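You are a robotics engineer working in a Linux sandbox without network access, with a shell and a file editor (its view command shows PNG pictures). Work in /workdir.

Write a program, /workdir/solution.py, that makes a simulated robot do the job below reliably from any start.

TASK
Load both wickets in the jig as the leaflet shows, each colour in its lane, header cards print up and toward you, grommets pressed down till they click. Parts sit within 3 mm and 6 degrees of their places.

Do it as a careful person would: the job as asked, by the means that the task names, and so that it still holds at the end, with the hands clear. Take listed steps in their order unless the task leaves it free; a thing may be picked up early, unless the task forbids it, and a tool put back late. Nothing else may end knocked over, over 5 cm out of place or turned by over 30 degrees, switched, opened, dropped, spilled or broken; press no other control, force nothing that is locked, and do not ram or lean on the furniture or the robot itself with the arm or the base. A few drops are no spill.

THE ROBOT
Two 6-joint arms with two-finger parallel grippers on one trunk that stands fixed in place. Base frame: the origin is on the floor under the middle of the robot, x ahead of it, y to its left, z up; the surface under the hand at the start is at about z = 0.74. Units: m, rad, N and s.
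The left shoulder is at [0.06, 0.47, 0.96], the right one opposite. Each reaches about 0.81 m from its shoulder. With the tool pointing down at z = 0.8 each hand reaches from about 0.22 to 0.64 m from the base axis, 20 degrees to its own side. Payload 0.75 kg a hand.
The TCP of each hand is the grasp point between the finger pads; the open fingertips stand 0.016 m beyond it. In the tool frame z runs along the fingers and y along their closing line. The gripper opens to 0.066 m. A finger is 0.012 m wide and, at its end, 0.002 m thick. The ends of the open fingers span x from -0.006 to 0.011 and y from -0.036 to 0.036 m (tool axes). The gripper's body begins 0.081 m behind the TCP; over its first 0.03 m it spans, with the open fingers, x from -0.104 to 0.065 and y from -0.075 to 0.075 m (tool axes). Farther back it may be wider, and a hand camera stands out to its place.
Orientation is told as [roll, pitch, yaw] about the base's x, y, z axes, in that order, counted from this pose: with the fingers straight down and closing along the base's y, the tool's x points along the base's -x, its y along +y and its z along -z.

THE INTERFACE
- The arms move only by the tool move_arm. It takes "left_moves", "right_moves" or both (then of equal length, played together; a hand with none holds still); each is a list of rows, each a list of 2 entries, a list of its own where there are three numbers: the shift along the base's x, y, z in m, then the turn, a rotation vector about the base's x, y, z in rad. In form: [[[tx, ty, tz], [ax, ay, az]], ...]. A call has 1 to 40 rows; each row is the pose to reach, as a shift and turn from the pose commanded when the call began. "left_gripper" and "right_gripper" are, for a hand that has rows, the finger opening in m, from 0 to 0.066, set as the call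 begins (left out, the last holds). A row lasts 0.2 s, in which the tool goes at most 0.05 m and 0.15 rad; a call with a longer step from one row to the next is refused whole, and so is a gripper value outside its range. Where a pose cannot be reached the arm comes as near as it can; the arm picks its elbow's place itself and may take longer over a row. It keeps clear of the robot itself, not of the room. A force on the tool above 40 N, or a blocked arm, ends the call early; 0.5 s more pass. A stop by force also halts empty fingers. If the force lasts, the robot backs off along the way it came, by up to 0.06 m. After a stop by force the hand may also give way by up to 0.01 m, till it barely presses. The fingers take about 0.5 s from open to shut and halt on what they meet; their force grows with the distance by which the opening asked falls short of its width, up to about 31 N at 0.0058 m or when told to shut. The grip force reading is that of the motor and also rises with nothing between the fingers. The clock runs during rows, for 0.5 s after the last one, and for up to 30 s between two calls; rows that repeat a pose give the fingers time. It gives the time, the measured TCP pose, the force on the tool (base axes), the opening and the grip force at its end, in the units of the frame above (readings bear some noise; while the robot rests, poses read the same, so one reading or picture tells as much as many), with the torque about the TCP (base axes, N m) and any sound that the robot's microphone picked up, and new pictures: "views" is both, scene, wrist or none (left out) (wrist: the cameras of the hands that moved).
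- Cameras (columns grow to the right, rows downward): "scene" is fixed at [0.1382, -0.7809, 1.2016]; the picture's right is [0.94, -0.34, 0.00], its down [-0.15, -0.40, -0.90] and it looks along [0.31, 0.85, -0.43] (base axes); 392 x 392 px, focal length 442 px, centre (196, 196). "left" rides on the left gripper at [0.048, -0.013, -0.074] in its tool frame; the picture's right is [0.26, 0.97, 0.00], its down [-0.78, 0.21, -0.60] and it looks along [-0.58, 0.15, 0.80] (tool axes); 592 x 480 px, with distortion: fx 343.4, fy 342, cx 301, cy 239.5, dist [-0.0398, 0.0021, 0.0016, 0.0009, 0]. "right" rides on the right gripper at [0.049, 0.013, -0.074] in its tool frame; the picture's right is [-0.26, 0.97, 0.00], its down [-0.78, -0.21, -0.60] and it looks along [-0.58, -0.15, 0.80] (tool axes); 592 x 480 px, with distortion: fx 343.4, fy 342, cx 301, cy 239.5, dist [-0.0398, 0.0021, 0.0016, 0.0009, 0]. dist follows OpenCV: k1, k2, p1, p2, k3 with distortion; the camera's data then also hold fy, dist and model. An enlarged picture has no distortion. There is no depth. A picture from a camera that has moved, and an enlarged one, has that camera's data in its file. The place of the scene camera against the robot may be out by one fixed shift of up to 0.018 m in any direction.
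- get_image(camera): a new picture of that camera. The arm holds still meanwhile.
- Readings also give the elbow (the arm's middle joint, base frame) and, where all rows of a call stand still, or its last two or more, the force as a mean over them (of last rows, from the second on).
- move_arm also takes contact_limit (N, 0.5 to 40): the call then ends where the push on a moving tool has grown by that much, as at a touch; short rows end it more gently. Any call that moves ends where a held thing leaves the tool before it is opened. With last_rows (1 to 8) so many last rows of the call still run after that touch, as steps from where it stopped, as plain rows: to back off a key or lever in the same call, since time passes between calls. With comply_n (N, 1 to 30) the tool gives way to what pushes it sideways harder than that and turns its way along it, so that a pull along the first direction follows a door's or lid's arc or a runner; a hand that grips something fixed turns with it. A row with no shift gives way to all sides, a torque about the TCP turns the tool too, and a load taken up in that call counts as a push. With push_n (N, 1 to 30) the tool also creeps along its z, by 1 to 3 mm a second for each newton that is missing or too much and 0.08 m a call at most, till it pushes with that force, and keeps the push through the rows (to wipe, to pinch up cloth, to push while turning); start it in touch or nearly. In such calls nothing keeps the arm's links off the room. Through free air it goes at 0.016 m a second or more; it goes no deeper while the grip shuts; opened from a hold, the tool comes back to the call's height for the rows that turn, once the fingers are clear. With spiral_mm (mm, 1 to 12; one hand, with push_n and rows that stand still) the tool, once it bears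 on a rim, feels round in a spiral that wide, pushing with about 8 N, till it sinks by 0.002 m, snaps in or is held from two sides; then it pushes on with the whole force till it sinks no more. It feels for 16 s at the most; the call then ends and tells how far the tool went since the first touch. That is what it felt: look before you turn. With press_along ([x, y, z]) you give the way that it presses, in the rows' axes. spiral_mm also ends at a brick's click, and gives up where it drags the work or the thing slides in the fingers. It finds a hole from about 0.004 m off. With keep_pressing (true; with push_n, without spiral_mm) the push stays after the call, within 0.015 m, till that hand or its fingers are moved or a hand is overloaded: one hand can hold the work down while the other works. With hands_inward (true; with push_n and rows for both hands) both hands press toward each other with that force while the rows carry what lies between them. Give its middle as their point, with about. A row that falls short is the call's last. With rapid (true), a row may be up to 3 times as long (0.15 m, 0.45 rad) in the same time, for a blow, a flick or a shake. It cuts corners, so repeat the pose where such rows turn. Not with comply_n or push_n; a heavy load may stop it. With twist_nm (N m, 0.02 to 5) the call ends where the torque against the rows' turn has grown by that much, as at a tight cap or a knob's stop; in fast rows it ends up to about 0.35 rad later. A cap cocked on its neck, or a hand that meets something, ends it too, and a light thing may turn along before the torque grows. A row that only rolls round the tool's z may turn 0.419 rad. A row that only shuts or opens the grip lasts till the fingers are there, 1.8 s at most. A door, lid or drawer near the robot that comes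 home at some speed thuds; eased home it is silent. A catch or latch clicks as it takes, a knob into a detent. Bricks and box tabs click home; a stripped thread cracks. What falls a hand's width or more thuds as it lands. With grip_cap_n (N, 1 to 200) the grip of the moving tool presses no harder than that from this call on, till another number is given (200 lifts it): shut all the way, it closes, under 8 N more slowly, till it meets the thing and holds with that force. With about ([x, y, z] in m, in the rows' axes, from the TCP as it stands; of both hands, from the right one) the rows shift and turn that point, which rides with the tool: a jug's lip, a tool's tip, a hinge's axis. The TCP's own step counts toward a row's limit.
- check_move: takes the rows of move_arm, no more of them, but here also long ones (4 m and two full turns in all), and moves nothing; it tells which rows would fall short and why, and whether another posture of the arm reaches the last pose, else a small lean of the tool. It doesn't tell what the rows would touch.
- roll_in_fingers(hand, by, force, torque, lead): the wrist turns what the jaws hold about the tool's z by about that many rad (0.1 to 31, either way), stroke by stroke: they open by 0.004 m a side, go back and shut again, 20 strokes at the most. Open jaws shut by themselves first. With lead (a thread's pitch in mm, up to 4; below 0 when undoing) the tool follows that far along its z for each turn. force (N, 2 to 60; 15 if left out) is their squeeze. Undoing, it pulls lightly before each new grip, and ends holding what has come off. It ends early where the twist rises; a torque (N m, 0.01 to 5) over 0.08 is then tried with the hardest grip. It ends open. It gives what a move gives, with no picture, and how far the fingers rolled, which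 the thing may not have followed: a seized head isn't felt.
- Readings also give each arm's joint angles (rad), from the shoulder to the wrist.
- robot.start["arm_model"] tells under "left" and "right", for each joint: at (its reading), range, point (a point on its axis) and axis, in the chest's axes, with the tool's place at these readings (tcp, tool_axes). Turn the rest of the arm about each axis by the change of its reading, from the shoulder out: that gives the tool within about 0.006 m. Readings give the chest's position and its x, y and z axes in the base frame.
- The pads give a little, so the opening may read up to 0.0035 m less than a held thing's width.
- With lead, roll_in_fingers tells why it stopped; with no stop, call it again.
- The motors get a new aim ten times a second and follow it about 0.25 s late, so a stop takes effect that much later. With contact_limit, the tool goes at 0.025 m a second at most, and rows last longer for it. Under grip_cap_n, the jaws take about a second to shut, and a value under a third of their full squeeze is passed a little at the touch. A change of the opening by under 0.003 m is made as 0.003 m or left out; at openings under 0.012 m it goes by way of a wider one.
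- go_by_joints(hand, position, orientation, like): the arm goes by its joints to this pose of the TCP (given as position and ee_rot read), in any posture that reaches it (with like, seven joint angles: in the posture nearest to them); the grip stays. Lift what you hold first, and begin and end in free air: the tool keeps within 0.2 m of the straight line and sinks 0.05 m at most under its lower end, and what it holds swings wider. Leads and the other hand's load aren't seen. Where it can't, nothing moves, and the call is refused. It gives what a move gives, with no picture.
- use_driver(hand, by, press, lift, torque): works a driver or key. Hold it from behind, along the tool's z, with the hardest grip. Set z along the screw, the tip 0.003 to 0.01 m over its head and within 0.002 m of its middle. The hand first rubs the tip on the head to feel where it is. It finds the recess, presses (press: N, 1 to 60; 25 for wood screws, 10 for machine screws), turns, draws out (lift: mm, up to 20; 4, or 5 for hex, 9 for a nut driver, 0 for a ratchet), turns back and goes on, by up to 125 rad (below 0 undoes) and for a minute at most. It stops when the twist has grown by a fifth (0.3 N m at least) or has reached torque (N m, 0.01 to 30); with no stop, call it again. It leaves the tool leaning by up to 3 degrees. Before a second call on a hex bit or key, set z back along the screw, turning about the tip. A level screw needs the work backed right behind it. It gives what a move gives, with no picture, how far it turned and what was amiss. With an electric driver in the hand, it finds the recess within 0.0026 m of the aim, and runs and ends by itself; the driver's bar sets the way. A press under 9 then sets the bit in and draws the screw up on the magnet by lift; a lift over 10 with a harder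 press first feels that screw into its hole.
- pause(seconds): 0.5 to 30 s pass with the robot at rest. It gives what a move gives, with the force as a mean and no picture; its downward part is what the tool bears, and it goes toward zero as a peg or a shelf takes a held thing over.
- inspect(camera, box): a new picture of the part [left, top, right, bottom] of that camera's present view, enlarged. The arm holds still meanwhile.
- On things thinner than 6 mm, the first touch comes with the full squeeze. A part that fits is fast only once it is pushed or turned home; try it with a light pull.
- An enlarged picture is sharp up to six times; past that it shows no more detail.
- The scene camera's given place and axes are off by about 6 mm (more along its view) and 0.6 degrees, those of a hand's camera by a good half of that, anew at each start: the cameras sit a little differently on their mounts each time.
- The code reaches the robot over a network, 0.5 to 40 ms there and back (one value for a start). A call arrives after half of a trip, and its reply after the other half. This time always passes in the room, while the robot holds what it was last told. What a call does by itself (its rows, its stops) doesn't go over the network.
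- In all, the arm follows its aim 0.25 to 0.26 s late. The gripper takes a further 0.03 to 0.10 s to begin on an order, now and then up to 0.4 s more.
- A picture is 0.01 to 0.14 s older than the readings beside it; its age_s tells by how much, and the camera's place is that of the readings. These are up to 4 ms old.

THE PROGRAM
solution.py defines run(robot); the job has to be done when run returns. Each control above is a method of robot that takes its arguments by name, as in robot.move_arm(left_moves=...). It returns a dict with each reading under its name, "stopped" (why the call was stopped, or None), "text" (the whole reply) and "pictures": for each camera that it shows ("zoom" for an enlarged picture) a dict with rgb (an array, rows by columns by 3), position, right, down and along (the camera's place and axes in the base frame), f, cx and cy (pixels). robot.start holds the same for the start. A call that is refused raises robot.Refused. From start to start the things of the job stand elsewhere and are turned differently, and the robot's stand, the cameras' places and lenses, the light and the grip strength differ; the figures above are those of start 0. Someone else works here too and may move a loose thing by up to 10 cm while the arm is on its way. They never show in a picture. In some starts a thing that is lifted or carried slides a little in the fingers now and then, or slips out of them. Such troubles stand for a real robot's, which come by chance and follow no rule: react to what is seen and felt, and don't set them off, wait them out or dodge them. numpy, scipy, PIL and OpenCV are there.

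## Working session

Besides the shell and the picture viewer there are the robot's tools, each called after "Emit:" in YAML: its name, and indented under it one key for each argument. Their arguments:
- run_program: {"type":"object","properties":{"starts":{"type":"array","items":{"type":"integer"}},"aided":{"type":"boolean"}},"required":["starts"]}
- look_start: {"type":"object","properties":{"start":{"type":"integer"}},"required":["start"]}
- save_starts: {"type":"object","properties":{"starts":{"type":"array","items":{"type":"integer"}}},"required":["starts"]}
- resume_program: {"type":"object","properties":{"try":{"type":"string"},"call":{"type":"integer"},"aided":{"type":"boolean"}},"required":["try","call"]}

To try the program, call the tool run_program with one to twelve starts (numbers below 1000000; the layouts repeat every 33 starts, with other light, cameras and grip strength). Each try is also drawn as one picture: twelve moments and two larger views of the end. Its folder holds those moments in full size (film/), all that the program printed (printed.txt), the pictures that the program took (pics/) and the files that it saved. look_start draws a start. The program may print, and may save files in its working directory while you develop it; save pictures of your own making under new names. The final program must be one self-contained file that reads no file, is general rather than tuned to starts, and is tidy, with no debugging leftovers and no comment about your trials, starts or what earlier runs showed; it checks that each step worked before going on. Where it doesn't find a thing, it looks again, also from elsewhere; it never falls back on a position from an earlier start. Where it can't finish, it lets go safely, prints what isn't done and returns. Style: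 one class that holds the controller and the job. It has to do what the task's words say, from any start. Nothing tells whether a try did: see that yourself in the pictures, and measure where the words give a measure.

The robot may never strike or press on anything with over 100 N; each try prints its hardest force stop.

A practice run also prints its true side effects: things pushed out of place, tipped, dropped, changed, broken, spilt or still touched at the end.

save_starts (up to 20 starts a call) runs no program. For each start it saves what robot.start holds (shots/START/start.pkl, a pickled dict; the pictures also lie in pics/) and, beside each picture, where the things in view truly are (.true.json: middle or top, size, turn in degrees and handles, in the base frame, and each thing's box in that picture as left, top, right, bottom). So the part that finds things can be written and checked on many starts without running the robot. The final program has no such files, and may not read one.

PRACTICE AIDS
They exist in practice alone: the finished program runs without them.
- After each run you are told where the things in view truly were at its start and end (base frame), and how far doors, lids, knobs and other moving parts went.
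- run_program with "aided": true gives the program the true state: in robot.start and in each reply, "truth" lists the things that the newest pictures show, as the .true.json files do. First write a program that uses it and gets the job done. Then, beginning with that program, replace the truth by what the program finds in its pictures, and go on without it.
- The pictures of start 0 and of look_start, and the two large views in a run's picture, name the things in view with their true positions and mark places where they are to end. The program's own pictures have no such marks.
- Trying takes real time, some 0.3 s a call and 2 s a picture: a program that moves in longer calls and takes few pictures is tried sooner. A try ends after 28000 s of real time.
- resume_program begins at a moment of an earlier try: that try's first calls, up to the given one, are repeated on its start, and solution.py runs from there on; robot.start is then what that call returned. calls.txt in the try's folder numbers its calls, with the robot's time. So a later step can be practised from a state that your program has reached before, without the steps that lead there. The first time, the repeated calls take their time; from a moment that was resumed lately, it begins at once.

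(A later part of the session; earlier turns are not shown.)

```bash
cd /workdir && sed -n 520,960p dev/core.py
```

```text
        jacobian = self.jacobian(arm, arm.q, point)[:, light]
        step[light] = np.linalg.lstsq(jacobian * weights[:, None], miss.ravel() * weights, None)[0]
        arm.ways = np.where(abs(step) > 0.0003, np.sign(step), arm.ways)
        return 0.7 * np.clip(step, -0.02, 0.02)

    def trim(self, arm, pose, point, tolerance, attempts=12):
        """Takes out a point's level miss."""
        for attempt in range(attempts):
            if length(self.miss(arm, pose, point)[:2]) < tolerance * (1 + attempt / 12):
                return
            self.follow(arm, [arm.command + self.correction(arm, pose, point)] * 2)

    def sink(self, arm, pose, point, stride=0.002):
        """Lowers the tool till a point is at a pose's height. False if it stays above."""
        for _ in range(3):
            if self.miss(arm, pose, point)[2] < -0.001:
                self.rise(arm, self.miss(arm, pose, point)[2], stride)
        return self.miss(arm, pose, point)[2] > -0.002

    def approach(self, arm, pose, point, tolerance):
        """Comes down on a pose in small steps, so that all joints are under way and a point is on its line."""
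        self.settle(arm, raised(pose, 0.008), point)
        for height, slack in ((0.004, 1.6), (0, 1)):
            self.rise(arm, min(self.miss(arm, pose, point)[2] + height, -0.001), 0.002)
            self.trim(arm, pose, point, slack * tolerance)

    def set_fingers(self, arm, opening, squeeze=200):
        self.follow(arm, [arm.command] * 3, opening=opening, grip_cap_n=squeeze)

    # ---------------------------------------------------------------- collisions

    def of_kind(self, *kinds):
        return [thing for thing in self.things if thing.kind in kinds]

    def solids(self, without=()):
        """The solids of all known things but the given ones."""
        return solids_of(thing for thing in self.things if not any(thing is other for other in without))

    def loaded(self):
        """The solids of the parts that are in their places."""
        return solids_of(thing for thing in self.things if thing.placed)

    @staticmethod
    def hand_spheres(opening):
        """Spheres (x, y, z, radius) that cover the gripper, in the tool frame."""
        spheres = []
        for rise in (0.001, 0.004, 0.009, 0.015, 0.023, 0.033, 0.046, 0.062, 0.080):
            z = TIP[2] - rise
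            front, rear, inner, outer = (np.interp(-z, -FINGER[:, 0], column) for column in FINGER[:, 1:].T)
            radius = (outer - inner) / 2
            for x, side in product(np.linspace(front + radius, rear - radius, 3), (1, -1)):
                spheres.append((x, side * (opening / 2 + inner + radius), z, radius))
        spheres += [(x, y, -0.096, 0.020) for x, y in grid((-0.014, 0.014), np.linspace(-0.061, 0.061, 7))]
        spheres += [(0.054, y, -0.083, 0.016) for y in (-0.015, 0, 0.015)] + [(0.035, 0, -0.09, 0.01)]
        spheres += [(x, y, -0.118, 0.025) for x, y in grid((-0.085, -0.06), (-0.008, 0.008))]
        spheres += [(0, 0, z, 0.042) for z in (-0.135, -0.17, -0.205)]
        return np.array(spheres)

    @staticmethod
    def part_spheres(kind, pose):
        """Spheres that cover a part at this pose."""
        low, high = BOXES[kind]
        radius = (high - low).min() / 2
        spots = [np.linspace(a + radius, b - radius, 1 + int(np.ceil((b - a - 2 * radius) / 0.012 - 1e-6)))
                 for a, b in zip(low, high)]
        centres = apply(pose, grid(*spots))
        return np.column_stack([centres, np.full(len(centres), radius)])

    @staticmethod
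    def clearance(poses, spheres, solids, floor=0.0):
        """The least gap between the spheres, carried by each pose, and the solids or the floor."""
        centres = apply(poses.astype(np.float32), spheres[:, :3])
        gap = centres[..., 2] - floor
        bounds = corners([centres.reshape(-1, 3).min(0), centres.reshape(-1, 3).max(0)])
        for solid in solids.astype(np.float32):
            if (bounds @ solid[:, :3].T + solid[:, 3]).min(0).max() < 0.07:
                gap = np.minimum(gap, np.maximum.reduce([centres @ plane[:3] + plane[3] for plane in solid]))
        return (gap - spheres[:, 3]).min(-1)

    def travel(self, arm, goal, opening=None):
        """Goes through free air to these joint readings, rising as far as the way needs."""
        spheres = self.hand_spheres(max(arm.opening, opening or 0))
        if arm.held:
            spheres = np.vstack([spheres, self.part_spheres(arm.held.kind, arm.grip)])
        solids = self.solids(without=[arm.held])
        ends = self.tool(arm, np.array([arm.q, goal]))
        best = None
        for height in (0, 0.06, 0.09, 0.12, 0.15, 0.18, 0.22, 0.26):
            lifted = frame(np.outer(np.maximum(height - ends[:, 2, 3], 0), (0, 0, 1))) @ ends
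            high = [q if np.allclose(pose, end) else self.joints_for(arm, pose)[0]
                    for q, pose, end in zip((arm.q, goal), lifted, ends)]
            gap = self.clearance(self.tool(arm, np.linspace(*high, 40)), spheres, solids).min()
            if best is None or gap > best[0] + 0.002:
                best = gap, high
            if gap > 0.025:
                break
        route = [arm.q, *best[1], goal]
        route = [q for last, q in zip(route, route[1:]) if abs(q - last).max() > 1e-6] + [goal]
        self.follow(arm, self.commands(arm, route), 0.025 if arm.held else 0.045, opening)

    def park(self, arm):
        """Takes an arm out of the way, high on its own side."""
        pose = arm.base @ frame((0.27, arm.outward * 0.52, TABLE_Z + 0.26)) @ DOWN
        goal = self.joints_for(arm, pose)[0]
        if abs(goal - arm.q).max() > 0.15:
            self.travel(arm, goal)

    def take_turn(self, arm):
        """Parks the other arm, so that this one has the table to itself."""
        for other in self.arms:
            if other is not arm:
                self.park(other)
        self.active = arm

    # ---------------------------------------------------------------- pictures

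    def look(self, arm):
        """A rectified picture from the hand's camera, with what is needed to measure in it."""
        self.follow(arm, [arm.command], views="wrist")
        picture = self.reply["pictures"][arm.side]
        image = cv2.remap(np.float32(picture["rgb"]), *arm.rectify, cv2.INTER_CUBIC, borderMode=cv2.BORDER_REPLICATE)
        view = Record(arm=arm, q=arm.q, opening=arm.opening, image=cv2.GaussianBlur(image, (0, 0), 0.7),
                      focal=arm.focal, centre=arm.centre, camera=self.tool(arm) @ arm.mount, masked=False)
        self.mask_fingers(view)
        return view

    @staticmethod
    def mask_fingers(view):
        """Notes which pixels of a view show the room, not the fingers."""
        fingers = np.array([planes(block) for block in finger_blocks(view.opening)])
        view.free = cv2.erode(np.float32(~silhouette(view, view.arm.mount, fingers)), np.ones((9, 9)), borderValue=0)

    def mask_known(self, view):
        """Blanks out the leaflet and the edges of all known things in a view, lest they pass for a lost thing."""
        solids, view.masked = self.solids(), True
        leaflet = silhouette(view, view.camera, solids_of(self.of_kind("leaflet")))
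        view.free *= cv2.erode(np.float32(~leaflet), np.ones((15, 15)))
        for thing in self.things:
            points = self.visible_edges(view, thing.kind, thing.pose, solids, 2)[0]
            for column, row in project(view, apply(inverse(view.camera) @ thing.pose, points)):
                cv2.circle(view.free, (round(column), round(row)), 2, 0, -1)

    def learn_table_colour(self, view):
        """Takes the commonest near-grey colour on the table as the camera's white balance."""
        arm = view.arm
        spots = apply(arm.base, grid(np.arange(0.22, 0.6, 0.004), np.arange(-0.4, 0.5, 0.004), [TABLE_Z]))
        shades = np.log(values_at(view, view.image, spots)[values_at(view, view.free, spots) > 0.9] + 4)
        tints = shades[:, [0, 2]] - shades[:, 1:2]
        counts, reds, blues = np.histogram2d(*tints.T, np.arange(-0.2, 0.14, 0.01))
        red, blue = np.unravel_index(cv2.GaussianBlur(counts, (0, 0), 1.5).argmax(), counts.shape)
        common = length(tints - (reds[red] + 0.005, blues[blue] + 0.005)) < 0.035
        arm.table_colour = np.percentile(shades[common], 60, axis=0).astype(np.float32)

    @staticmethod
    def likeness(view, kind):
        """How well each pixel has the thing's colour, from -1 to 1; 0 where the fingers are."""
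        red, green, blue = cv2.split(np.log(np.maximum(view.image, 0) + 4) - view.arm.table_colour)
        want_red, want_blue, darkest = COLOURS[kind]
        red, blue, strength = red - green, blue - green, float(np.hypot(want_red, want_blue))
        along, across = (red * want_red + blue * want_blue) / strength, (red * want_blue - blue * want_red) / strength
        glare = np.clip((view.image.min(-1) - 190) / 50, 0, 1) * (kind in WADS)
        miss = np.maximum(0.55 * strength * (1 - glare) - along, 0) + np.maximum(along - 1.3 * strength - 0.05, 0)
        miss = (miss / 0.06) ** 2 + (across / (0.1 if darkest > 0 else 0.05 + 0.12 * strength) / (1 + glare)) ** 2
        miss += (np.minimum(green - darkest, 0) / 0.1) ** 2
        return (2 * np.exp(-miss / 2) - 1) * view.free

    @staticmethod
    def edge_field(image, free):
        """Per pixel, the direction of any edge as a doubled-angle vector of length up to 1."""
        dx, dy = (cv2.Sobel(image, cv2.CV_32F, *order, scale=1 / 8) for order in ((1, 0), (0, 1)))
        xx, yy, xy = ((a * b) @ np.ones(3, np.float32) for a, b in ((dx, dx), (dy, dy), (dx, dy)))
        return np.dstack([xx - yy, 2 * xy]) * (free / (xx + yy + 60))[..., None]

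    # ---------------------------------------------------------------- measuring

    @staticmethod
    def visible_edges(view, kind, pose, solids, spacing):
        """Points on a thing's visible edges, about spacing pixels apart, and the edges' directions."""
        eye = view.camera[:3, 3]
        local_eye = apply(inverse(pose), eye)
        points, directions = [np.zeros((0, 3))], [np.zeros((0, 3))]
        for start, end in outline(kind, local_eye):
            span, distance = length(end - start), length((start + end) / 2 - local_eye)
            slant = np.sqrt(max(1 - ((end - start) @ ((start + end) / 2 - local_eye) / span / distance) ** 2, 0))
            count = max(1, int(span * slant / distance * view.focal / spacing))
            points.append(start + np.outer((np.arange(count) + 0.5) / count, end - start))
            directions.append(np.tile((end - start) / span, (count, 1)))
        points, directions = np.vstack(points), np.vstack(directions)
        seen = ~hidden(eye, apply(pose, points), solids)
        return points[seen], directions[seen]

    def locate(self, kind, guess, views, spread, pivot=None, without=()):
        """Fits a thing's edges to the views.

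        spread holds the six standard deviations of the guess along and about the pivot's axes.
        The result tells the pose, the share of visible edge points that met an edge (support),
        their number, the share of the top that has the right colour, and the fit's information.
        """
        pivot = guess @ frame(BOXES[kind].mean(0)) if pivot is None else pivot
        spread, seat = np.asarray(spread, float), inverse(pivot) @ guess
        solids = self.solids(without) if kind != "fingers" else np.zeros((0, 6, 4))
        clues = [self.clues(view, kind, guess, solids) for view in views]
        shifts = self.random.normal(size=(1500, 6)) * spread
        shifts[0] = 0
        for blur, scatter in ((6, 0.3), (3, 0.12), (2, 0.05), (1.2, 0)):
            poses = pivot @ frame(shifts[:, :3], shifts[:, 3:]) @ seat
            score = sum(self.agreement(clue, poses, blur) for clue in clues)
            score = score / max(score.max(), 1e-6) - 0.004 * ((shifts / spread) ** 2).sum(1)
            best = shifts[np.argsort(-score)[:40]]
            shifts = np.repeat(best, 20, 0)
            shifts += self.random.normal(size=shifts.shape) * spread * scatter
            shifts[::20] = best
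        starts = (best[0], best[12], np.zeros(6))
        fits = [self.refine(kind, clues, pivot, seat, shift, spread, solids) for shift in starts]
        return max(fits, key=lambda fit: fit.merit)

    def clues(self, view, kind, pose, solids):
        """What one view offers for finding a thing near this pose."""
        eye, (low, high) = view.camera[:3, 3], BOXES.get(kind, (0, 0))
        free = view.free if kind != "fingers" else cv2.erode(np.ones_like(view.free), np.ones((9, 9)), borderValue=0)
        points, directions = self.visible_edges(view, kind, pose, solids, 12)
        clue = Record(view=view, free=free, points=points, directions=directions, colour=None)
        if kind == "wicket":  # the glints along the wire would pass for its edges
            clue.view = Record(**vars(view))
            clue.view.image = cv2.morphologyEx(view.image, cv2.MORPH_OPEN, np.ones((5, 5)))
        if kind == "wicket" and not view.arm.held and (view.masked or pose[2, 2] < 0.7):
            # Dropped wire is known by being thin.
            size = 2 * int(3 * LEG_RADIUS * view.focal / length(middle_of(kind, pose) - eye)) + 3
            clue.thin = view.image - cv2.medianBlur(np.uint8(np.clip(view.image, 0, 255)), size)
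            contrast = cv2.blur(clue.thin ** 2 @ np.ones(3, np.float32), (3, 3))
            clue.colour = (contrast - 60) / (contrast + 60) * free
            face = np.vstack([grid([0], [LEG_Y, -LEG_Y], np.linspace(0.008, 0.078, 10)),
                              grid([0], np.linspace(-0.012, 0.012, 5), [LEG_RADIUS])])
        elif kind in COLOURS and kind != "leaflet" and view.arm.table_colour is not None:
            inset = np.linspace(0.2, 0.8, 4) if kind == "grommet" else np.linspace(0.06, 0.94, 6)
            clue.colour, face = self.likeness(view, kind), low + grid(inset, inset, [1]) * (high - low)
        if clue.colour is not None:
            clue.face = face[~hidden(eye, apply(pose, face), solids)]
            clue.colour = clue.colour if len(clue.face) else None
        clue.field = self.edge_field(clue.view.image, free)
        return clue

    @staticmethod
    def agreement(clue, poses, blur):
        """How well a view's edges and colours agree with each of the poses."""
        if not len(clue.points):
            return np.zeros(len(poses))
        poses = (inverse(clue.view.camera) @ poses).astype(np.float32)
        pixels = project(clue.view, apply(poses, clue.points))
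        du, dv = np.moveaxis(project(clue.view, apply(poses, clue.points + 0.001 * clue.directions)) - pixels, -1, 0)
        field = sample(cv2.GaussianBlur(clue.field, (0, 0), blur), pixels)
        match = (field[..., 0] * (dv * dv - du * du) - field[..., 1] * 2 * du * dv) / (du * du + dv * dv + 1e-9)
        score = match.sum(1) * (1 + blur / 2)
        if clue.colour is not None:
            face = project(clue.view, apply(poses, clue.face))
            colour = sample(cv2.GaussianBlur(clue.colour, (0, 0), blur / 2), face)
            score += 0.4 * len(clue.points) * colour.mean(1)
        return score

    def refine(self, kind, clues, pivot, seat, shift, spread, solids):
        """Draws a pose onto the nearest edges by robust least squares."""
        pose = pivot @ frame(shift[:3], shift[3:]) @ seat
        edges = [self.visible_edges(clue.view, kind, pose, solids, 5) for clue in clues]
        for reach in (5, 3, 2, 2):
            moved = pivot @ frame(shift[:3], shift[3:])
            found = [self.edge_offsets(clue, moved @ seat, *edge, moved[:3, 3], reach)
                     for clue, edge in zip(clues, edges)]
            slopes, offsets, weights = (np.concatenate(column) for column in zip(*found))
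            slopes = (slopes.reshape(-1, 2, 3) @ pivot[:3, :3]).reshape(-1, 6)
            step = np.zeros(6)
            for _ in range(5):
                weighted = slopes.T * weights / (1 + ((slopes @ step - offsets) / (0.25 * reach)) ** 2)
                information = weighted @ slopes
                step = np.linalg.solve(information + np.diag(spread ** -2), weighted @ offsets - shift / spread ** 2)
            shift = shift + step
        pose = pivot @ frame(shift[:3], shift[3:]) @ seat
        colours = [values_at(clue.view, clue.colour, apply(pose, clue.face))
                   for clue in clues if clue.colour is not None]
        colours = np.concatenate(colours + [[]])
        met = (weights > 0) & (abs(slopes @ step - offsets) < 1)
        support = met.sum() / max(len(met), 1)
        colour = np.mean(colours[colours != 0] > 0) if colours.any() else 1.0
        if kind == "wicket" and colours.any():  # its edges are faint, so its thinness counts as much
            support = (support + colour ** 2) / 2
        return Record(pose=pose, support=support, count=len(met), merit=(2 * support - 1) * len(met), pivot=moved,
                      colour=colour, shown=np.sum(colours > 0) / max(len(colours), 1), information=information)

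    @staticmethod
    def edge_offsets(clue, pose, points, directions, centre, reach):
        """For edge points in view: how their pixels move with the pose, and the way to the picture's edge."""
        view = clue.view
        local = apply(inverse(view.camera) @ pose, points)
        pixels = project(view, local)
        along = project(view, apply(inverse(view.camera) @ pose, points + 1e-4 * directions)) - pixels
        normals = along[:, ::-1] * (1, -1) / (length(along)[:, None] + 1e-12)
        steps = np.arange(-reach - 1, reach + 1.1, 0.5)
        lines = pixels[:, None] + normals[:, None] * steps[:, None]
        seen = (local[:, 2] > 0.02) & (sample(clue.free, lines).min(1) > 0.5) if len(points) else []
        if not np.any(seen):
            return np.zeros((0, 6)), np.zeros(0), np.zeros(0)
        profile = sample(view.image, lines[seen])
        strength = length(profile[:, 2:] - profile[:, :-2])
        before, at, after = strength[:, :-2], strength[:, 1:-1], strength[:, 2:]
        peaks = at * (at >= before) * (at > after) * np.exp(-0.5 * (steps[2:-2] / reach) ** 2)
        best = np.arange(len(peaks)), peaks.argmax(1)
        bend = np.minimum(before[best] - 2 * at[best] + after[best], -1e-6)
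        offsets = steps[2:-2][best[1]] + np.clip(0.25 * (before[best] - after[best]) / bend, -0.5, 0.5)
        weights = np.clip((at[best] - 4) / 12, 0, 1) * (peaks[best] > 0)
        local, normals = local[seen], normals[seen]
        slope = np.column_stack([normals, -(normals * local[:, :2]).sum(1) / local[:, 2]]) * view.focal / local[:, 2:]
        slope = slope @ view.camera[:3, :3].T
        return np.hstack([slope, np.cross(apply(pose, points[seen]) - centre, slope)]), offsets, weights

    def candidates(self, kind, views, area, height, most, without=()):
        """Level poses, best first, at which a thing's colour and size show in the area (low and high x, y)."""
        box = BOXES[kind] * ((0.06, 1, 0) if kind == "leaflet" else 1)  # the leaflet is known by its foot
        cell = 0.002 if kind == "grommet" else 0.003
        xs, ys = (np.arange(low, high, cell) for low, high in np.transpose(area))
        spots = grid(xs, ys, [height + box[1, 2]])
        solids = self.solids(without)
        total, seen = np.zeros((2, len(xs), len(ys)), np.float32)
        coarse = grid(xs[::3], ys[::3], [height + box[1, 2]])
        for view in views:
            local = apply(inverse(view.camera), spots)
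            pixels = project(view, local).reshape(len(xs), len(ys), 2)
            clear = np.float32(~hidden(view.camera[:3, 3], coarse, solids)).reshape(len(xs[::3]), -1)
            weight = cv2.resize(clear, (len(ys), len(xs))) * ((0.35 / length(local)) ** 3).reshape(total.shape)
            total += weight * sample(self.likeness(view, kind), pixels)
            seen += weight * sample(view.free, pixels)
        evidence = total / (seen + 0.05)
        half, rim = (box[1, :2] - box[0, :2]) / 2, 0.007
        size = int(np.ceil((length(half) + rim) / cell))
        offsets = grid(np.arange(-size, size + 1) * cell, np.arange(-size, size + 1) * cell, [0])
        best, turn = np.full((2,) + total.shape, -9.0)
        for angle in [0] if kind == "grommet" else np.radians(np.arange(-90, 90, 4)):
            outside = (abs(apply(spin(2, -angle), offsets)[:, :2]) - half).max(1).reshape(2 * size + 1, -1)
            inner, outer = outside < 0, (outside > 0.001) & (outside < rim)
            kernel = np.float32(0.6 * inner / inner.sum() - 0.4 * outer / outer.sum())
            score = cv2.filter2D(evidence, -1, kernel, borderType=cv2.BORDER_CONSTANT)
            turn[score > best], best = angle, np.maximum(best, score)
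        poses, spots = [], spots.reshape(total.shape + (3,))
        while len(poses) < most and best.max() > 0.2:
            peak = np.unravel_index(best.argmax(), best.shape)
            pose = frame(spots[peak], (0, 0, turn[peak]))
            poses.append(pose @ frame(-np.append(box[:, :2].mean(0), box[1, 2])))
            best[(abs((spots - spots[peak]) @ pose[:3, :2]) < 1.5 * half).all(-1)] = -9
        return poses

    # ---------------------------------------------------------------- calibration

    def viewpoint(self, arm, target, distance, yaw, lean):
        """Joint readings that aim the camera at a point, with the hand as near to this yaw and lean as can be."""
        yaws, leans = grid(np.radians(np.arange(-180, 180, 10)), np.radians(np.arange(-50, 51, 5))).T
        aimed = frame(-apply(arm.mount, (0, -0.05 * distance, distance)))
        poses = frame(target) @ spin(2, yaws) @ spin(1, -leans) @ DOWN @ aimed
        q, room = self.joints_for(arm, poses)
        usable = np.flatnonzero((room > 0.02) & (poses[:, 2, 3] > 0.11))
        if len(usable):
            usable = usable[self.clearance(poses[usable], self.hand_spheres(OPEN), self.solids()) > 0.025]
        if not len(usable):
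            return None
        return q[usable[np.argmin((wrap(yaws - yaw) ** 2 + (3 * (leans - lean)) ** 2)[usable])]]

    def look_at(self, arm, target, distance, yaw, lean):
        """A view of a point, or None where the arm can't get one."""
        for farther in (0, 0.05, 0.1, 0.2):
            q = self.viewpoint(arm, target, distance + farther, yaw, lean)
            if q is not None:
                self.take_turn(arm)
                self.travel(arm, q, None if arm.held else OPEN)
                return self.look(arm)
        return None

    def note_sighting(self, view, kind, fit):
        """Keeps the camera pose that a fit to the jig or the fingers implies, and calibrates anew."""
        seen = inverse(view.camera) @ fit.pivot
        lever = np.eye(6)
        lever[:3, 3:] = np.cross(np.eye(3), -inverse(seen)[:3, 3])
        floor = lever @ np.diag(np.repeat([0.0002, 0.0005], 3) ** 2) @ lever.T
        doubt = np.linalg.inv(fit.information + np.eye(6)) + floor
        view.arm.sightings.append(Record(q=view.q, of_jig=kind == "jig", seen=seen, seat=inverse(fit.pose) @ fit.pivot,
                                         weight=np.linalg.cholesky(np.linalg.inv(doubt)).T))
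        self.calibrate(view.arm)
        view.camera = self.tool(view.arm, view.q) @ view.arm.mount
        self.mask_fingers(view)

    def calibrate(self, arm):
        """Fits the arm's place, its joint offsets and its camera's mount to all its sightings."""
        q, of_jig, seen, seat, weight = (np.array([getattr(sighting, key) for sighting in arm.sightings])
                                         for key in ("q", "of_jig", "seen", "seat", "weight"))
        doubts = np.array([1, 1, 0.005, 0.002, 0.002, 1] + [0.025] * 6 + [0.004] * 3 + [0.01] * 3)
        expected = np.append(twist(arm.base) * (1, 1, 0, 0, 0, 1) - (0, 0, TABLE_Z, 0, 0, 0), np.zeros(12))

        def adopt(values):
            arm.base, arm.offsets = frame(values[:3], values[3:6]), values[6:12]
            arm.mount = arm.given_mount @ frame(values[12:15], values[15:])

        def residuals(values):
            adopt(values)
            cameras = np.where(of_jig[:, None, None], self.tool(arm, q), np.eye(4)) @ arm.mount
            errors = np.einsum("nij,nj->ni", weight, twist(inverse(cameras @ seen) @ seat))
            errors /= (1 + (errors ** 2).sum(1, keepdims=True) / 36) ** 0.25
            return np.append(errors, (values - expected) / doubts)

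        start = np.concatenate([twist(arm.base), arm.offsets, twist(inverse(arm.given_mount) @ arm.mount)])
        adopt(least_squares(residuals, start, x_scale=1e-3, max_nfev=30).x)

    def find_jig(self, arm):
        """Looks for the jig with an arm that isn't calibrated yet, and ties the arm to the jig's frame."""
        known = self.of_kind("jig")
        middle = np.array((-0.07, 0, 0) if known else (0.44, 0.04, 0))
        for x, y, yaw in ((0, 0, 0), (0, 0.1, 0.3), (0, -0.12, -0.3), (0.06, 0, -0.6 * arm.outward)):
            view = self.look_at(arm, middle + (x, y, 0), 0.40, yaw, -0.3)
            if view is None:
                continue
            self.learn_table_colour(view)
            if not arm.sightings:
                tool = self.tool(arm, view.q)
                fit = self.locate("fingers", tool, [view], [0.003] * 3 + [0.008] * 3, tool @ frame(TIP))
                if fit.support < 0.6:
                    continue
                self.note_sighting(view, "fingers", fit)
            area = [middle[:2] - 0.35, middle[:2] + 0.35]
            for guess in [np.eye(4)] if known else self.candidates("jig", [view], area, 0, 1):
                fit = self.locate("jig", guess, [view], (0.012, 0.012, 0.012, 0.03, 0.03, 0.05), without=known)
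                if fit.support > 0.7 and fit.count > 80 and abs(heading(fit.pose)) < 0.6:
                    change = inverse(fit.pose)
                    arm.base, view.camera = change @ arm.base, change @ view.camera
                    fit.pivot, fit.pose = change @ fit.pivot, np.eye(4)
                    self.note_sighting(view, "jig", fit)
                    if not known:
                        self.add("jig", np.eye(4))
                        for other in self.arms:
                            other.base = arm.base
                    return view
        raise Trouble("the jig wasn't found")

    def sight_jig(self, view, doubt):
        """Adds a view's sight of the jig to the calibration; doubt is how far (m) it may be from its place."""
        spread = np.array([1, 1, 0.7, 2, 2, 3]) * doubt
        fit = self.locate("jig", np.eye(4), [view], spread, without=self.of_kind("jig"))
```

```bash
cd /workdir && sed -n 960,1420p dev/core.py
```

```text
        fit = self.locate("jig", np.eye(4), [view], spread, without=self.of_kind("jig"))
        if fit.support > 0.6 and fit.count > 60:
            self.note_sighting(view, "jig", fit)
            return True
        return False

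    def prepare_arm(self, arm):
        """Calibrates an arm on views of the jig from many sides. Returns the views."""
        views, sighted = [self.find_jig(arm)], 1
        for x, y, distance, yaw, lean in JIG_VIEWS:
            target = (x, y * arm.outward, JIG_TOP)
            view = self.look_at(arm, target, distance, np.radians(yaw) * arm.outward, np.radians(lean))
            if view and self.sight_jig(view, 0.008 if sighted < 4 else 0.003):
                views.append(view)
                sighted += 1
            if sighted == 9:
                break
        if sighted < 6:
            raise Trouble(f"the {arm.side} arm couldn't be calibrated")
        for view in views:
            view.camera = self.tool(arm, view.q) @ arm.mount
        return views

    def overview(self, arm):
        """Views of this arm's half of the table."""
        spots = apply(arm.base, [(x, y * arm.outward + 0.03, TABLE_Z) for x, y in TABLE_VIEWS])
        views = [self.look_at(arm, spot, 0.38, 0, -0.35) for spot in spots]
        return [view for view in views if view]

    # ---------------------------------------------------------------- survey

    def best_views(self, kind, pose, views):
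        """The three views that show a thing best: the nearer and the more complete, the better."""
        def exposure(view):
            points = self.visible_edges(view, kind, pose, solids[:0], 12)[0]
            local = apply(inverse(view.camera) @ pose, points)
            shown = sample(view.free, project(view, local)[None])[0] * (local[:, 2] > 0.02)
            return np.mean(shown * ~hidden(view.camera[:3, 3], apply(pose, points), solids)) ** 3 / length(local).mean()

        solids = self.solids()
        return sorted(views, key=exposure, reverse=True)[:3]

    def fit_resting(self, kind, guess, views, doubt, without=()):
        """Fits a thing that may be off its guess by doubt (m) along the table, but hardly in height or tilt."""
        points = apply(guess, corners(BOXES[kind]))
        reach = min(length((points - points.mean(0))[:, :2]).max(), 0.12)
        turn = {"grommet": 1e-4, "wicket": 0.03}.get(kind, doubt / reach) if guess[2, 2] > 0.7 else doubt / reach
        tilt = 0.02 if kind == "wicket" else 0.005
        return self.locate(kind, guess, views, (doubt, doubt, 0.0015, tilt, tilt, turn), frame(points.mean(0)), without)

    def fit_anyhow(self, kind, guess, views, doubt, without=()):
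        """Fits a thing whose ends may be off its guess by doubt (m) in any direction."""
        half = np.ptp(BOXES[kind], axis=0) / 2
        turns = (0.1, 0.1, 1e-4) if kind == "grommet" else doubt / np.sqrt(half @ half - half ** 2)
        return self.locate(kind, guess, views, (doubt, doubt, doubt, *turns), without=without)

    def recognise(self, kind, guess, views, fitter, doubt):
        """Fits a thing, either way round, to the views that show it best. None unless it fits well."""
        views, middle = self.best_views(kind, guess, views), frame(BOXES[kind].mean(0))
        ways = [guess, guess @ middle @ spin(2, np.pi) @ inverse(middle)][:1 + (kind in FLAT)]
        fit = max((fitter(kind, way, views, doubt) for way in ways), key=lambda fit: fit.merit)
        shown = fit.colour > 0.4 and fit.shown >= {"wicket": 0.45, "grommet": 0.15}.get(kind, 0)
        return fit if fit.support > 0.5 and fit.count > 20 and shown and not self.taken(kind, fit.pose) else None

    def taken(self, kind, pose):
        """Whether a thing at this pose would have its middle in a known thing. A wicket has room for other things."""
        spots = [(apply(inverse(thing.pose), middle_of(kind, pose)), BOXES[thing.kind]) for thing in self.things
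                 if (thing.kind == "wicket") == (kind == "wicket")]
        return any((spot > low).all() and (spot < high).all() for spot, (low, high) in spots)

    def covers(self, kind, pose):
        """Whether a thing at this pose would lie over or under a known one of its kind."""
        spots = [apply(inverse(thing.pose), middle_of(kind, pose)) for thing in self.of_kind(kind)]
        return any(((spot > BOXES[kind][0]) & (spot < BOXES[kind][1]))[:2].all() for spot in spots)

    def add(self, kind, pose, astray=False):
        """Notes a thing; astray tells that it no longer lies where it did at the start."""
        self.things.append(Record(kind=kind, pose=pose, astray=astray, blank=False, placed=False, snapped=False))
        return self.things[-1]

    def forget(self, thing):
        """Strikes a thing that isn't where it was; a wicket may have gone together with its holder."""
        self.last_seen = middle_of(thing.kind, thing.pose) * (1, 1, 0)
        gone = [thing] + [holder for holder in self.of_kind("holder")
                          if thing.kind == "wicket" and length(holder.pose[:3, 3] - thing.pose[:3, 3]) < 0.01]
        self.things = [other for other in self.things if not any(other is item for item in gone)]

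    def lose(self, arm):
        """Notes that the held part has slipped out."""
        self.forget(arm.held)
        arm.held = None

    def missing(self):
        """The kinds of which too few things are known."""
        return [kind for kind, count in COUNTS.items() if len(self.of_kind(kind)) < count]

    def find_leaflet(self, views):
        """Adds the leaflet if it shows: its foot gives its line, and its sides its place on that line."""
        kind, solids, fits = "leaflet", self.solids(), []
        for guess in self.candidates(kind, views, BEHIND_JIG, 0, 3):
            if abs(heading(guess)) < 0.6:
                pose = self.fit_resting(kind, guess, self.best_views(kind, guess, views), 0.012).pose
                poses = pose @ frame(grid([0], np.arange(-0.22, 0.22, 0.002), [0]))
                scores = sum(self.agreement(self.clues(view, kind, pose, solids), poses, 2) for view in views)
                fit = self.recognise(kind, poses[scores.argmax()], views, self.fit_resting, 0.004)
                fits += [(scores.max(), fit.pose)] if fit else []
        if fits:
            self.add(kind, max(fits, key=lambda fit: fit[0])[1])

    def survey(self, views, area, kinds):
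        """Adds the things of these kinds that lie level in the area, on the table or on a card rest."""
        for kind in filter(COLOURS.get, kinds):
            guesses = [guess for height in ((REST_TOP, 0) if kind in CARDS else (0,))
                       for guess in self.candidates(kind, views, area, height, COUNTS[kind] + 2)
                       if not self.taken(kind, guess)]
            fits = [self.recognise(kind, guess, views, self.fit_resting, 0.004) for guess in guesses]
            for fit in sorted(filter(None, fits), key=lambda fit: -fit.merit):
                if kind in self.missing() and not self.covers(kind, fit.pose):
                    card = self.add(kind, fit.pose)
                    if kind == "backing" and card.pose[2, 3] > REST_TOP / 2 and len(self.of_kind("rest")) < 2:
                        self.add("rest", card.pose @ frame((-0.03, 0, -REST_TOP)))

    def check_holders(self):
        """Takes a close look for a missing wicket at each holder that isn't known to have one."""
        for holder in self.of_kind("holder"):
            guess = raised(holder.pose, SLOT_FLOOR)
            if "wicket" in self.missing() and not self.taken("wicket", guess):
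                wicket = self.add("wicket", guess)
                middle, yaw = middle_of("wicket", guess), wrap(2 * heading(guess)) / 2
                view = self.look_at(self.nearest_arm(middle), middle, 0.22, yaw, -0.2)
                if not (view and self.measure(wicket, view, 0.002)):
                    self.things.pop()

    def dropped(self, kind, seat, spots, relief):
        """The poses in which a part comes to rest on a relief when it is let down at each x, y and yaw."""
        seat = frame(-middle_of(kind, seat)) @ seat
        spheres = np.float32(self.part_spheres(kind, seat))
        tips = np.cross(spheres[:, :3] / np.maximum(abs(spheres[:, :3]).max(0), 0.02) ** 2, (0, 0, 1))
        poses = frame(spots * (1, 1, 0), spots * (0, 0, 1))
        for step in np.geomspace(0.008, 0.0002, 22):  # the side that bears is raised till the middle lies lowest
            centres = apply(np.float32(poses), spheres[:, :3])
            needs = sample(relief.heights, (centres[..., 1::-1] - relief.corner[::-1]) / relief.cell) - centres[..., 2]
            poses = poses @ frame(turn=step * tips)[needs.argmax(1)]
        poses[:, 2, 3] = needs.max(1) + spheres[0, 3]
        return poses @ seat

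    def likely_poses(self, kind, seat, views, area, relief):
        """The few distinct poses of a dropped part in the area that agree best with the views."""
        alike = solids_of(thing for thing in self.things if kind in COLOURS and thing.kind in COLOURS
                          and length(np.subtract(COLOURS[thing.kind], COLOURS[kind])[:2]) < 0.2)
        clues = [self.clues(view, kind, frame(view.camera[:3, 3] * (1, 1, 0) + (0.1, 0, 0)) @ seat, alike[:0])
                 for view in views]
        for clue in clues:
            if kind == "wicket":
                clue.field = self.edge_field(1.5 * clue.thin, clue.free)
            if clue.colour is not None:
                clue.colour[silhouette(clue.view, clue.view.camera, alike) & (clue.colour > 0)] = 0
        size = np.ptp(BOXES[kind], axis=0).max()
        count = 15000 + int(6e5 * np.ptp(area, axis=0).prod())
        spots = self.random.uniform([*area[0], -np.pi], [*area[1], np.pi], (count, 3))
        for blur, keep, scatter in ((6, 1000, 0.004), (4, 400, 0.002), (2.5, 400, 0)):
            poses = [self.dropped(kind, seat, some, relief) for some in np.array_split(spots, 1 + len(spots) // 10000)]
            scores = np.concatenate([sum(self.agreement(clue, some, blur) for clue in clues) for some in poses])
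            best = np.argsort(-scores)[:keep]
            poses, spots = np.concatenate(poses)[best], np.repeat(spots[best], 15, 0)
            spots += self.random.normal(size=spots.shape) * scatter * np.array([1, 1, 2 / size])
        distinct = []
        while len(poses) and len(distinct) < 3:
            distinct.append(poses[0])
            poses = poses[length(middle_of(kind, poses) - middle_of(kind, poses[0])) > 0.012]
        return distinct

    def best_fit(self, kind, views, area):
        """The best fit, or None, of a thing that lies anyhow in the area: in its place, on the table or on others."""
        xs, ys = (np.arange(low - 0.1, high + 0.1, 0.002) for low, high in np.transpose(area))
        heights = ground(grid(xs, ys), self.solids(without=self.of_kind("wicket", "leaflet")))
        relief = Record(heights=np.float32(heights).reshape(len(xs), -1), corner=np.float32([xs[0], ys[0]]), cell=0.002)
        guesses = [place.pose for place in self.places if place.kind == kind and not place.thing][:1]
        for seat in seats(kind):
            guesses += self.likely_poses(kind, seat, views, area, relief)
        fits = filter(None, (self.recognise(kind, guess, views, self.fit_anyhow, 0.003) for guess in guesses))
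        return max(fits, key=lambda fit: fit.merit, default=None)

    def look_round(self, point, distance, turn):
        """Views of a point from three sides, with the known things blanked out."""
        arm = self.nearest_arm(point)
        views = [self.look_at(arm, point, distance, yaw + turn, lean)
                 for yaw, lean in ((-0.8, -0.3), (0, -0.55), (0.8, -0.3))]
        views = [view for view in views if view]
        for view in views:
            self.mask_known(view)
        return views

    def gather(self, kind, views, area):
        """Adds a missing thing that shows in the views, if a closer look bears it out."""
        fit = self.best_fit(kind, views, area)
        if fit:
            middle = middle_of(kind, fit.pose)
            views = self.look_round(middle, 0.16 + 0.5 * np.ptp(BOXES[kind], axis=0).max(), 0.3)
            fit = views and self.best_fit(kind, views, middle[:2] + [[-0.03], [0.03]])
        if fit and fit.support > 0.65:
            self.add(kind, fit.pose, astray=True)

    def nearest_arm(self, point):
        return min(self.arms, key=lambda arm: length(apply(arm.base, arm.shoulder) - point))

    def search(self):
        """Looks for the missing things: where one was last seen, also from close by, then over the whole table."""
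        patches = apply(self.arms[0].base, grid((0.32, 0.57), np.arange(-0.46, 0.6, 0.21), [TABLE_Z]))
        patches = [(patch, 0.34) for patch in patches[np.argsort(length(patches - self.last_seen))]]
        for turn, (patch, distance) in product((0, 0.6), [(self.last_seen, 0.34), (self.last_seen, 0.18), *patches]):
            if not self.missing() or not self.patience:
                return
            self.patience -= 1
            views, area = self.look_round(patch, distance, turn), patch[:2] + distance * np.array([[-0.41], [0.41]])
            for kind in self.missing() if views else ():
                if kind == "wicket":
                    self.check_holders()
                if kind in self.missing():
                    self.gather(kind, views, area)
                if kind != "grommet" and kind in self.missing():
                    self.survey(views, area, [kind])

    # ---------------------------------------------------------------- planning

    @staticmethod
    def ways(kind):
        """The turns under which a part stays the same."""
        return spin(2, np.radians(np.arange(0, 360, {"grommet": 15, "wicket": 180}.get(kind, 360))))

    def holds(self, kind):
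        """The ways to hold a part: tool poses in its frame, widths, costs and whether the camera faces the holes."""
        leans, around = np.radians(np.arange(-50, 51, 5)), np.radians(np.arange(0, 360, 15))
        if kind == "grommet":
            rows = grid([0], [0], [0.0065], around, leans, [0.014], [0])
        elif kind == "wicket":
            leans = np.radians(np.r_[-150:-110:10, -110:111:5, 120:151:10])
            rows = np.vstack([grid([0], [0], [0.052, 0.07], [0, np.pi], leans, [0.036], [0]),
                              grid([0], [LEG_Y, -LEG_Y], [0.052, 0.07], around, leans, [0.004], [1.5])])
        else:
            middle = BOXES[kind][:, 0].mean()
            along = [0.004] if kind == "header" else np.arange(-0.06, 0.061, 0.015)
            height = 0.004 if kind in WADS else -0.002
            rows = grid(middle + np.array(along), [0], [height], [0, np.pi], leans, [0.056], [0])
            rows[:, 6] = ((rows[:, 0] - middle) / 0.035) ** 2
            if kind == "header":
                rows = np.vstack([rows, grid([middle], [0], [-0.002], [np.pi / 2, -np.pi / 2], leans, [0.042], [2])])
            rows[:, 2] += 0.005 * abs(np.sin(rows[:, 4]))
        yaws, leans, widths, costs = rows[:, 3:].T
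        pinch = TIP - (0, 0, 0.002 * (kind == "wicket"))
        poses = frame(rows[:, :3]) @ spin(2, yaws) @ spin(1, -leans) @ DOWN @ frame(-pinch)
        if kind == "wicket":  # a camera in its plane measures it badly
            costs = costs + 4 * np.exp(-(apply(poses, EYE)[:, 0] / 0.025) ** 2)
        own = np.array([planes(block) for block in blocks(kind)])
        usable = self.room_for_hand(poses, widths, own, floor=-1) > 0.001
        return Record(poses=poses[usable], widths=widths[usable], costs=costs[usable],
                      facing=((yaws == 0) | (kind not in FLAT))[usable])

    def makeshift_holds(self, thing):
        """More ways to hold a part as it lies, good enough to take it out into the open.

        A flat part on a slant may be taken with upright fingers, too, and a grommet from any side like a ball.
        """
        if thing.kind == "grommet":
            yaws, leans, rolls = np.radians(grid(np.arange(0, 360, 15), np.arange(-45, 46, 15), (-20, 0, 20))).T
            tools = frame(middle_of(thing.kind, thing.pose)) @ spin(2, yaws) @ spin(1, -leans) @ spin(0, rolls)
            poses = inverse(thing.pose) @ tools @ DOWN @ frame((0, 0, 0.002) - TIP)
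            widths = np.round(0.012 * abs(poses[:, 2, 1]) + 0.014 * length(poses[:, :2, 1]), 3)
            clear = self.room_for_hand(thing.pose @ poses, widths, self.loaded(), floor=-1) > 0.001
            costs = 500 * abs(widths - 0.014) + 3 * abs(rolls) + LAST_RESORT * ~clear
            return Record(poses=poses, widths=widths, costs=costs)
        holds = self.holds(thing.kind)
        if thing.kind == "wicket":
            return holds
        roll = np.arctan2(*thing.pose[2, 1:3])
        level = spin(0, -roll) @ frame((0, 0, -BOXES[thing.kind][1, 1] * abs(np.sin(roll))))
        return Record(poses=np.concatenate([holds.poses, level @ holds.poses]), costs=np.tile(holds.costs, 2),
                      widths=np.append(holds.widths, holds.widths * np.cos(roll)))

    @staticmethod
    def gape(width):
        """The opening with which the fingers pass a part of this width."""
        return min(width + 0.012, OPEN) if width else 0.0

    def room_for_hand(self, poses, widths, solids, floor=0.0):
        """The clearance of the hand at each pose, its fingers opened to pass these widths."""
        gaps = np.zeros(len(poses))
        for width in np.unique(widths):
            alike = widths == width
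            gaps[alike] = self.clearance(poses[alike], self.hand_spheres(self.gape(width)), solids, floor)
        return gaps

    def strain(self, arm, kind, poses, holds, solids=None, care=0.6, most_lean=MOST_LEAN):
        """The cost of each hold (columns) on a part at each pose (rows); infinite where it can't be had.

        care is the weight of the tool's lean.
        """
        tools = poses[:, None] @ holds.poses
        q, room = self.joints_for(arm, tools)
        leans = np.arccos(np.clip(-tools[..., 2, 2], -1, 1))
        costs = 0.02 / (abs(room) + 0.02) + 0.05 * q[..., 5] ** 2 + 0.4 / q[..., 2] ** 4
        costs += care * (leans ** 2 + 6 * leans ** 4)
        costs += sum(2 * np.exp(-(length(q - shunned) / 0.25) ** 2) for shunned in arm.shunned)
        costs[(room <= 0) | (leans > most_lean)] = np.inf
        if solids is not None:
            rows, columns = np.nonzero(costs < np.inf)
            tools, widths = tools[rows, columns], holds.widths[columns]
            bottoms = apply(poses, corners(BOXES[kind]))[rows, :, 2].min(-1)
            tips = apply(tools, finger_blocks(0)[0])[..., 2].min(-1)
            tools[:, 2, 3] += np.maximum(bottoms + 0.0015 - tips, 0)
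            gaps = np.minimum(*(self.room_for_hand(raised(tools, rise), widths, solids) for rise in (0, 0.02)))
            reachable = self.joints_for(arm, raised(tools, 0.06))[1] > -0.1
            tightness = 0.0005 / (np.maximum(gaps, 0) + 0.0005) - 2000 * np.minimum(gaps, 0)
            costs[rows, columns] += np.where((gaps > -0.003) & reachable, tightness, np.inf)
        return costs

    def pick_costs(self, arm, thing, holds, solids):
        """The cost of each hold on a part where it lies; it is higher where the camera won't see the part."""
        eyes = apply(raised(thing.pose @ holds.poses, 0.03), EYE)
        blind = hidden(middle_of(thing.kind, thing.pose), eyes, solids) & thing.astray
        return holds.costs + 3 * blind + self.strain(arm, thing.kind, thing.pose[None], holds, solids)[0]

    def grasp_for(self, thing, holds, solids):
        """The cheapest of the holds on a part where it lies, with either arm."""
        costs = [self.pick_costs(arm, thing, holds, solids) for arm in self.arms]
        arm, hold = np.unravel_index(np.argmin(costs), np.shape(costs))
        return Record(cost=np.min(costs), arm=self.arms[arm], thing=thing,
                      hold=holds.poses[hold], width=holds.widths[hold])

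    def spots(self, kind, seat, solids):
        """Free spots on the table or the jig where a part can be put down so, and costs for the cramped ones."""
        spots = self.random.uniform((0.2, -0.3, -np.pi), (0.55, 0.4, np.pi), (12000, 3))
        poses = frame(apply(self.arms[0].base, spots * (1, 1, 0)) * (1, 1, 0), spots * (0, 0, 1))
        footing = apply(poses, np.clip(apply(seat, corners(BOXES[kind])), -0.04, 0.04))
        on_jig = ((footing > BOXES["jig"][0]) & (footing < BOXES["jig"][1]))[..., :2].all((1, 2))
        poses[on_jig, 2, 3] = JIG_TOP
        spheres = self.part_spheres(kind, seat)
        gaps = self.clearance(poses, spheres, solids, floor=-1)
        if on_jig.any():
            gaps[on_jig] = self.clearance(poses[on_jig], spheres, solids[1:], floor=-1)
        free = np.flatnonzero(gaps > 0.008)[:1500]
        return poses[free] @ seat, 0.01 / gaps[free]

    def plan(self, thing, place, later=None):
        """The cheapest way to take a part to its place, straight or by a spot where it is put down first.

        With later, the solids that will be there when the part is due, it is only put down for now.
        """
        kind, holds, now = thing.kind, self.holds(thing.kind), self.solids(without=[thing])
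        then = now if later is None else np.concatenate([now, later])
        ways, routes, picks, sets = self.ways(kind), [], {}, {}
        for arm in self.arms:
            ends = self.strain(arm, kind, place.pose @ ways, holds, then, 1.4) + np.where(holds.facing, 0, np.inf)
            picks[arm.side] = self.pick_costs(arm, thing, holds, now)
            sets[arm.side] = holds.costs + ends.min(0)
            costs = picks[arm.side] + ends + (0 if later is None else np.inf)
            way, hold = np.unravel_index(costs.argmin(), costs.shape)
            routes.append(Record(cost=costs.min(), arm=arm, hold=hold, way=ways[way], spot=None))
        if min(route.cost for route in routes) > DETOUR + 1:
            spots, cramped = self.spots(kind, seats(kind)[0], then)
            for giver, taker in product(self.arms if len(spots) else [], repeat=2):
                chosen = np.arange(len(spots))
                for obstacles in (None, then):
                    first, second = (self.via(arm, kind, spots[chosen], holds, costs[arm.side], obstacles)
                                     for arm, costs in ((giver, picks), (taker, sets)))
                    costs = first.min(1) + second.min(1) + cramped[chosen]
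                    costs += length(spots[chosen, :3, 3] - thing.pose[:3, 3])
                    best = np.argsort(costs)[:80]
                    chosen = chosen[best]
                hold = first[best[0]].argmin()
                routes.append(Record(cost=costs[best[0]] + DETOUR, arm=giver, hold=hold, spot=spots[chosen[0]]))
        route = min(routes, key=lambda route: route.cost)
        route.thing, route.width, route.hold = thing, holds.widths[route.hold], holds.poses[route.hold]
        return route

    def loose(self, kind):
        """The parts of a kind that aren't placed yet, from right to left."""
        return sorted((thing for thing in self.of_kind(kind) if not thing.placed), key=lambda thing: thing.pose[1, 3])

    def choose(self, place):
        """The route of the loose part that suits a place: one that is astray, else the one on the same side."""
        things = self.loose(place.kind)
        if not things:
            raise Trouble(f"no {place.kind} was found")
        rank = sum(other.kind == place.kind and not other.thing and other.pose[1, 3] < place.pose[1, 3]
                   for other in self.places)
        for thing in things:
            if thing.kind == "grommet" and thing.pose[2, 2] < 0.5:  # it lies on its side, so either end may come up
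                cost, pose = self.plan(thing, place).cost, thing.pose
                thing.pose = pose @ frame((0, 0, BOXES["grommet"][1, 2]), (np.pi, 0, 0))
                thing.pose = pose if cost < self.plan(thing, place).cost else thing.pose
        routes = [self.plan(thing, place) for thing in things]
        costs = [length(thing.pose[:3, 3] - place.pose[:3, 3]) if place.kind in WADS else 10 * abs(n - rank)
                 for n, thing in enumerate(things)]
        costs = [cost + min(route.cost, 30) - 50 * route.thing.astray for route, cost in zip(routes, costs)]
        return routes[np.argmin(costs)]

    def far_grommet(self):
        """A route that brings near a grommet which the loaded jig would put out of easy reach, or None."""
        later, holds = solids_of(self.places[:-4]), self.holds("grommet")
        for thing, place in zip(self.loose("grommet"), sorted(self.places[-4:], key=lambda place: place.pose[1, 3])):
            now = self.solids(without=[thing])
            then = np.concatenate([now, later])
            if self.grasp_for(thing, holds, then).cost > self.grasp_for(thing, holds, now).cost + 0.5:
                route = self.plan(thing, place, later)
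                if route.cost < np.inf:
                    return route
        return None

    def via(self, arm, kind, spots, holds, costs, solids):
        """The costs of the holds with the strain at each spot added; only the cheapest holds are tried."""
        upright = -(spots[0] @ holds.poses)[:, 2, 2] > np.cos(MOST_LEAN)
        tried = np.argsort(np.where(upright, costs, np.inf))[:40]
        total = np.full((len(spots), len(costs)), np.inf)
        some = Record(poses=holds.poses[tried], widths=holds.widths[tried])
        total[:, tried] = costs[tried] + self.strain(arm, kind, spots, some, solids)
        return total

    # ---------------------------------------------------------------- handling

    def go_over(self, arm, pose, opening=None):
        """Travels to a tool pose in free air."""
        self.take_turn(arm)
        self.travel(arm, self.joints_for(arm, pose)[0], opening)

    def widest(self, pose, least):
        """The widest opening, which hides the least from the camera, for which there is room at a tool pose."""
        for opening in (OPEN, 0.045, 0.03):
            if opening > least and self.clearance(pose[None], self.hand_spheres(opening), self.solids())[0] > 0.006:
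                return opening
        return least

    def measure(self, thing, view, doubt):
        """Measures a resting thing anew. False if it doesn't show where it was, None if that place is hidden."""
        fit = self.fit_resting(thing.kind, thing.pose, [view], doubt, [thing])
        if fit.count < 15:
            return None
        if fit.support < (0.6 if fit.colour > 0.4 else 0.75):
            return False
        thing.pose = fit.pose
        return True

    def confirm(self, arm, thing, doubt):
        """Measures a part with the hand's camera, or strikes it; a stray grommet may be hidden. Returns the view."""
        view = self.look(arm)
        shows = self.measure(thing, view, doubt)
        if not (shows or shows is None and thing.kind == "grommet" and thing.astray):
            self.forget(thing)
            raise Trouble(f"the {thing.kind} isn't where it was")
        return view

    @staticmethod
    def shows_print(view, header):
        """Whether a header's top is more mottled along its line of print than along its bare end."""
        def mottle(x):
            spots = grid(x + np.linspace(-0.002, 0.002, 5), np.linspace(-0.018, 0.018, 73), [BOXES["header"][1, 2]])
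            pixels = project(view, apply(inverse(view.camera) @ header.pose, spots)).reshape(5, -1, 2)
            shades = np.log(sample(view.image, pixels)[..., 0] + 4)
            return np.percentile(abs(shades - cv2.blur(shades, (9, 1))), 60)

        return mottle(-0.014) > min(2.2 * mottle(0.009), 0.03)
```

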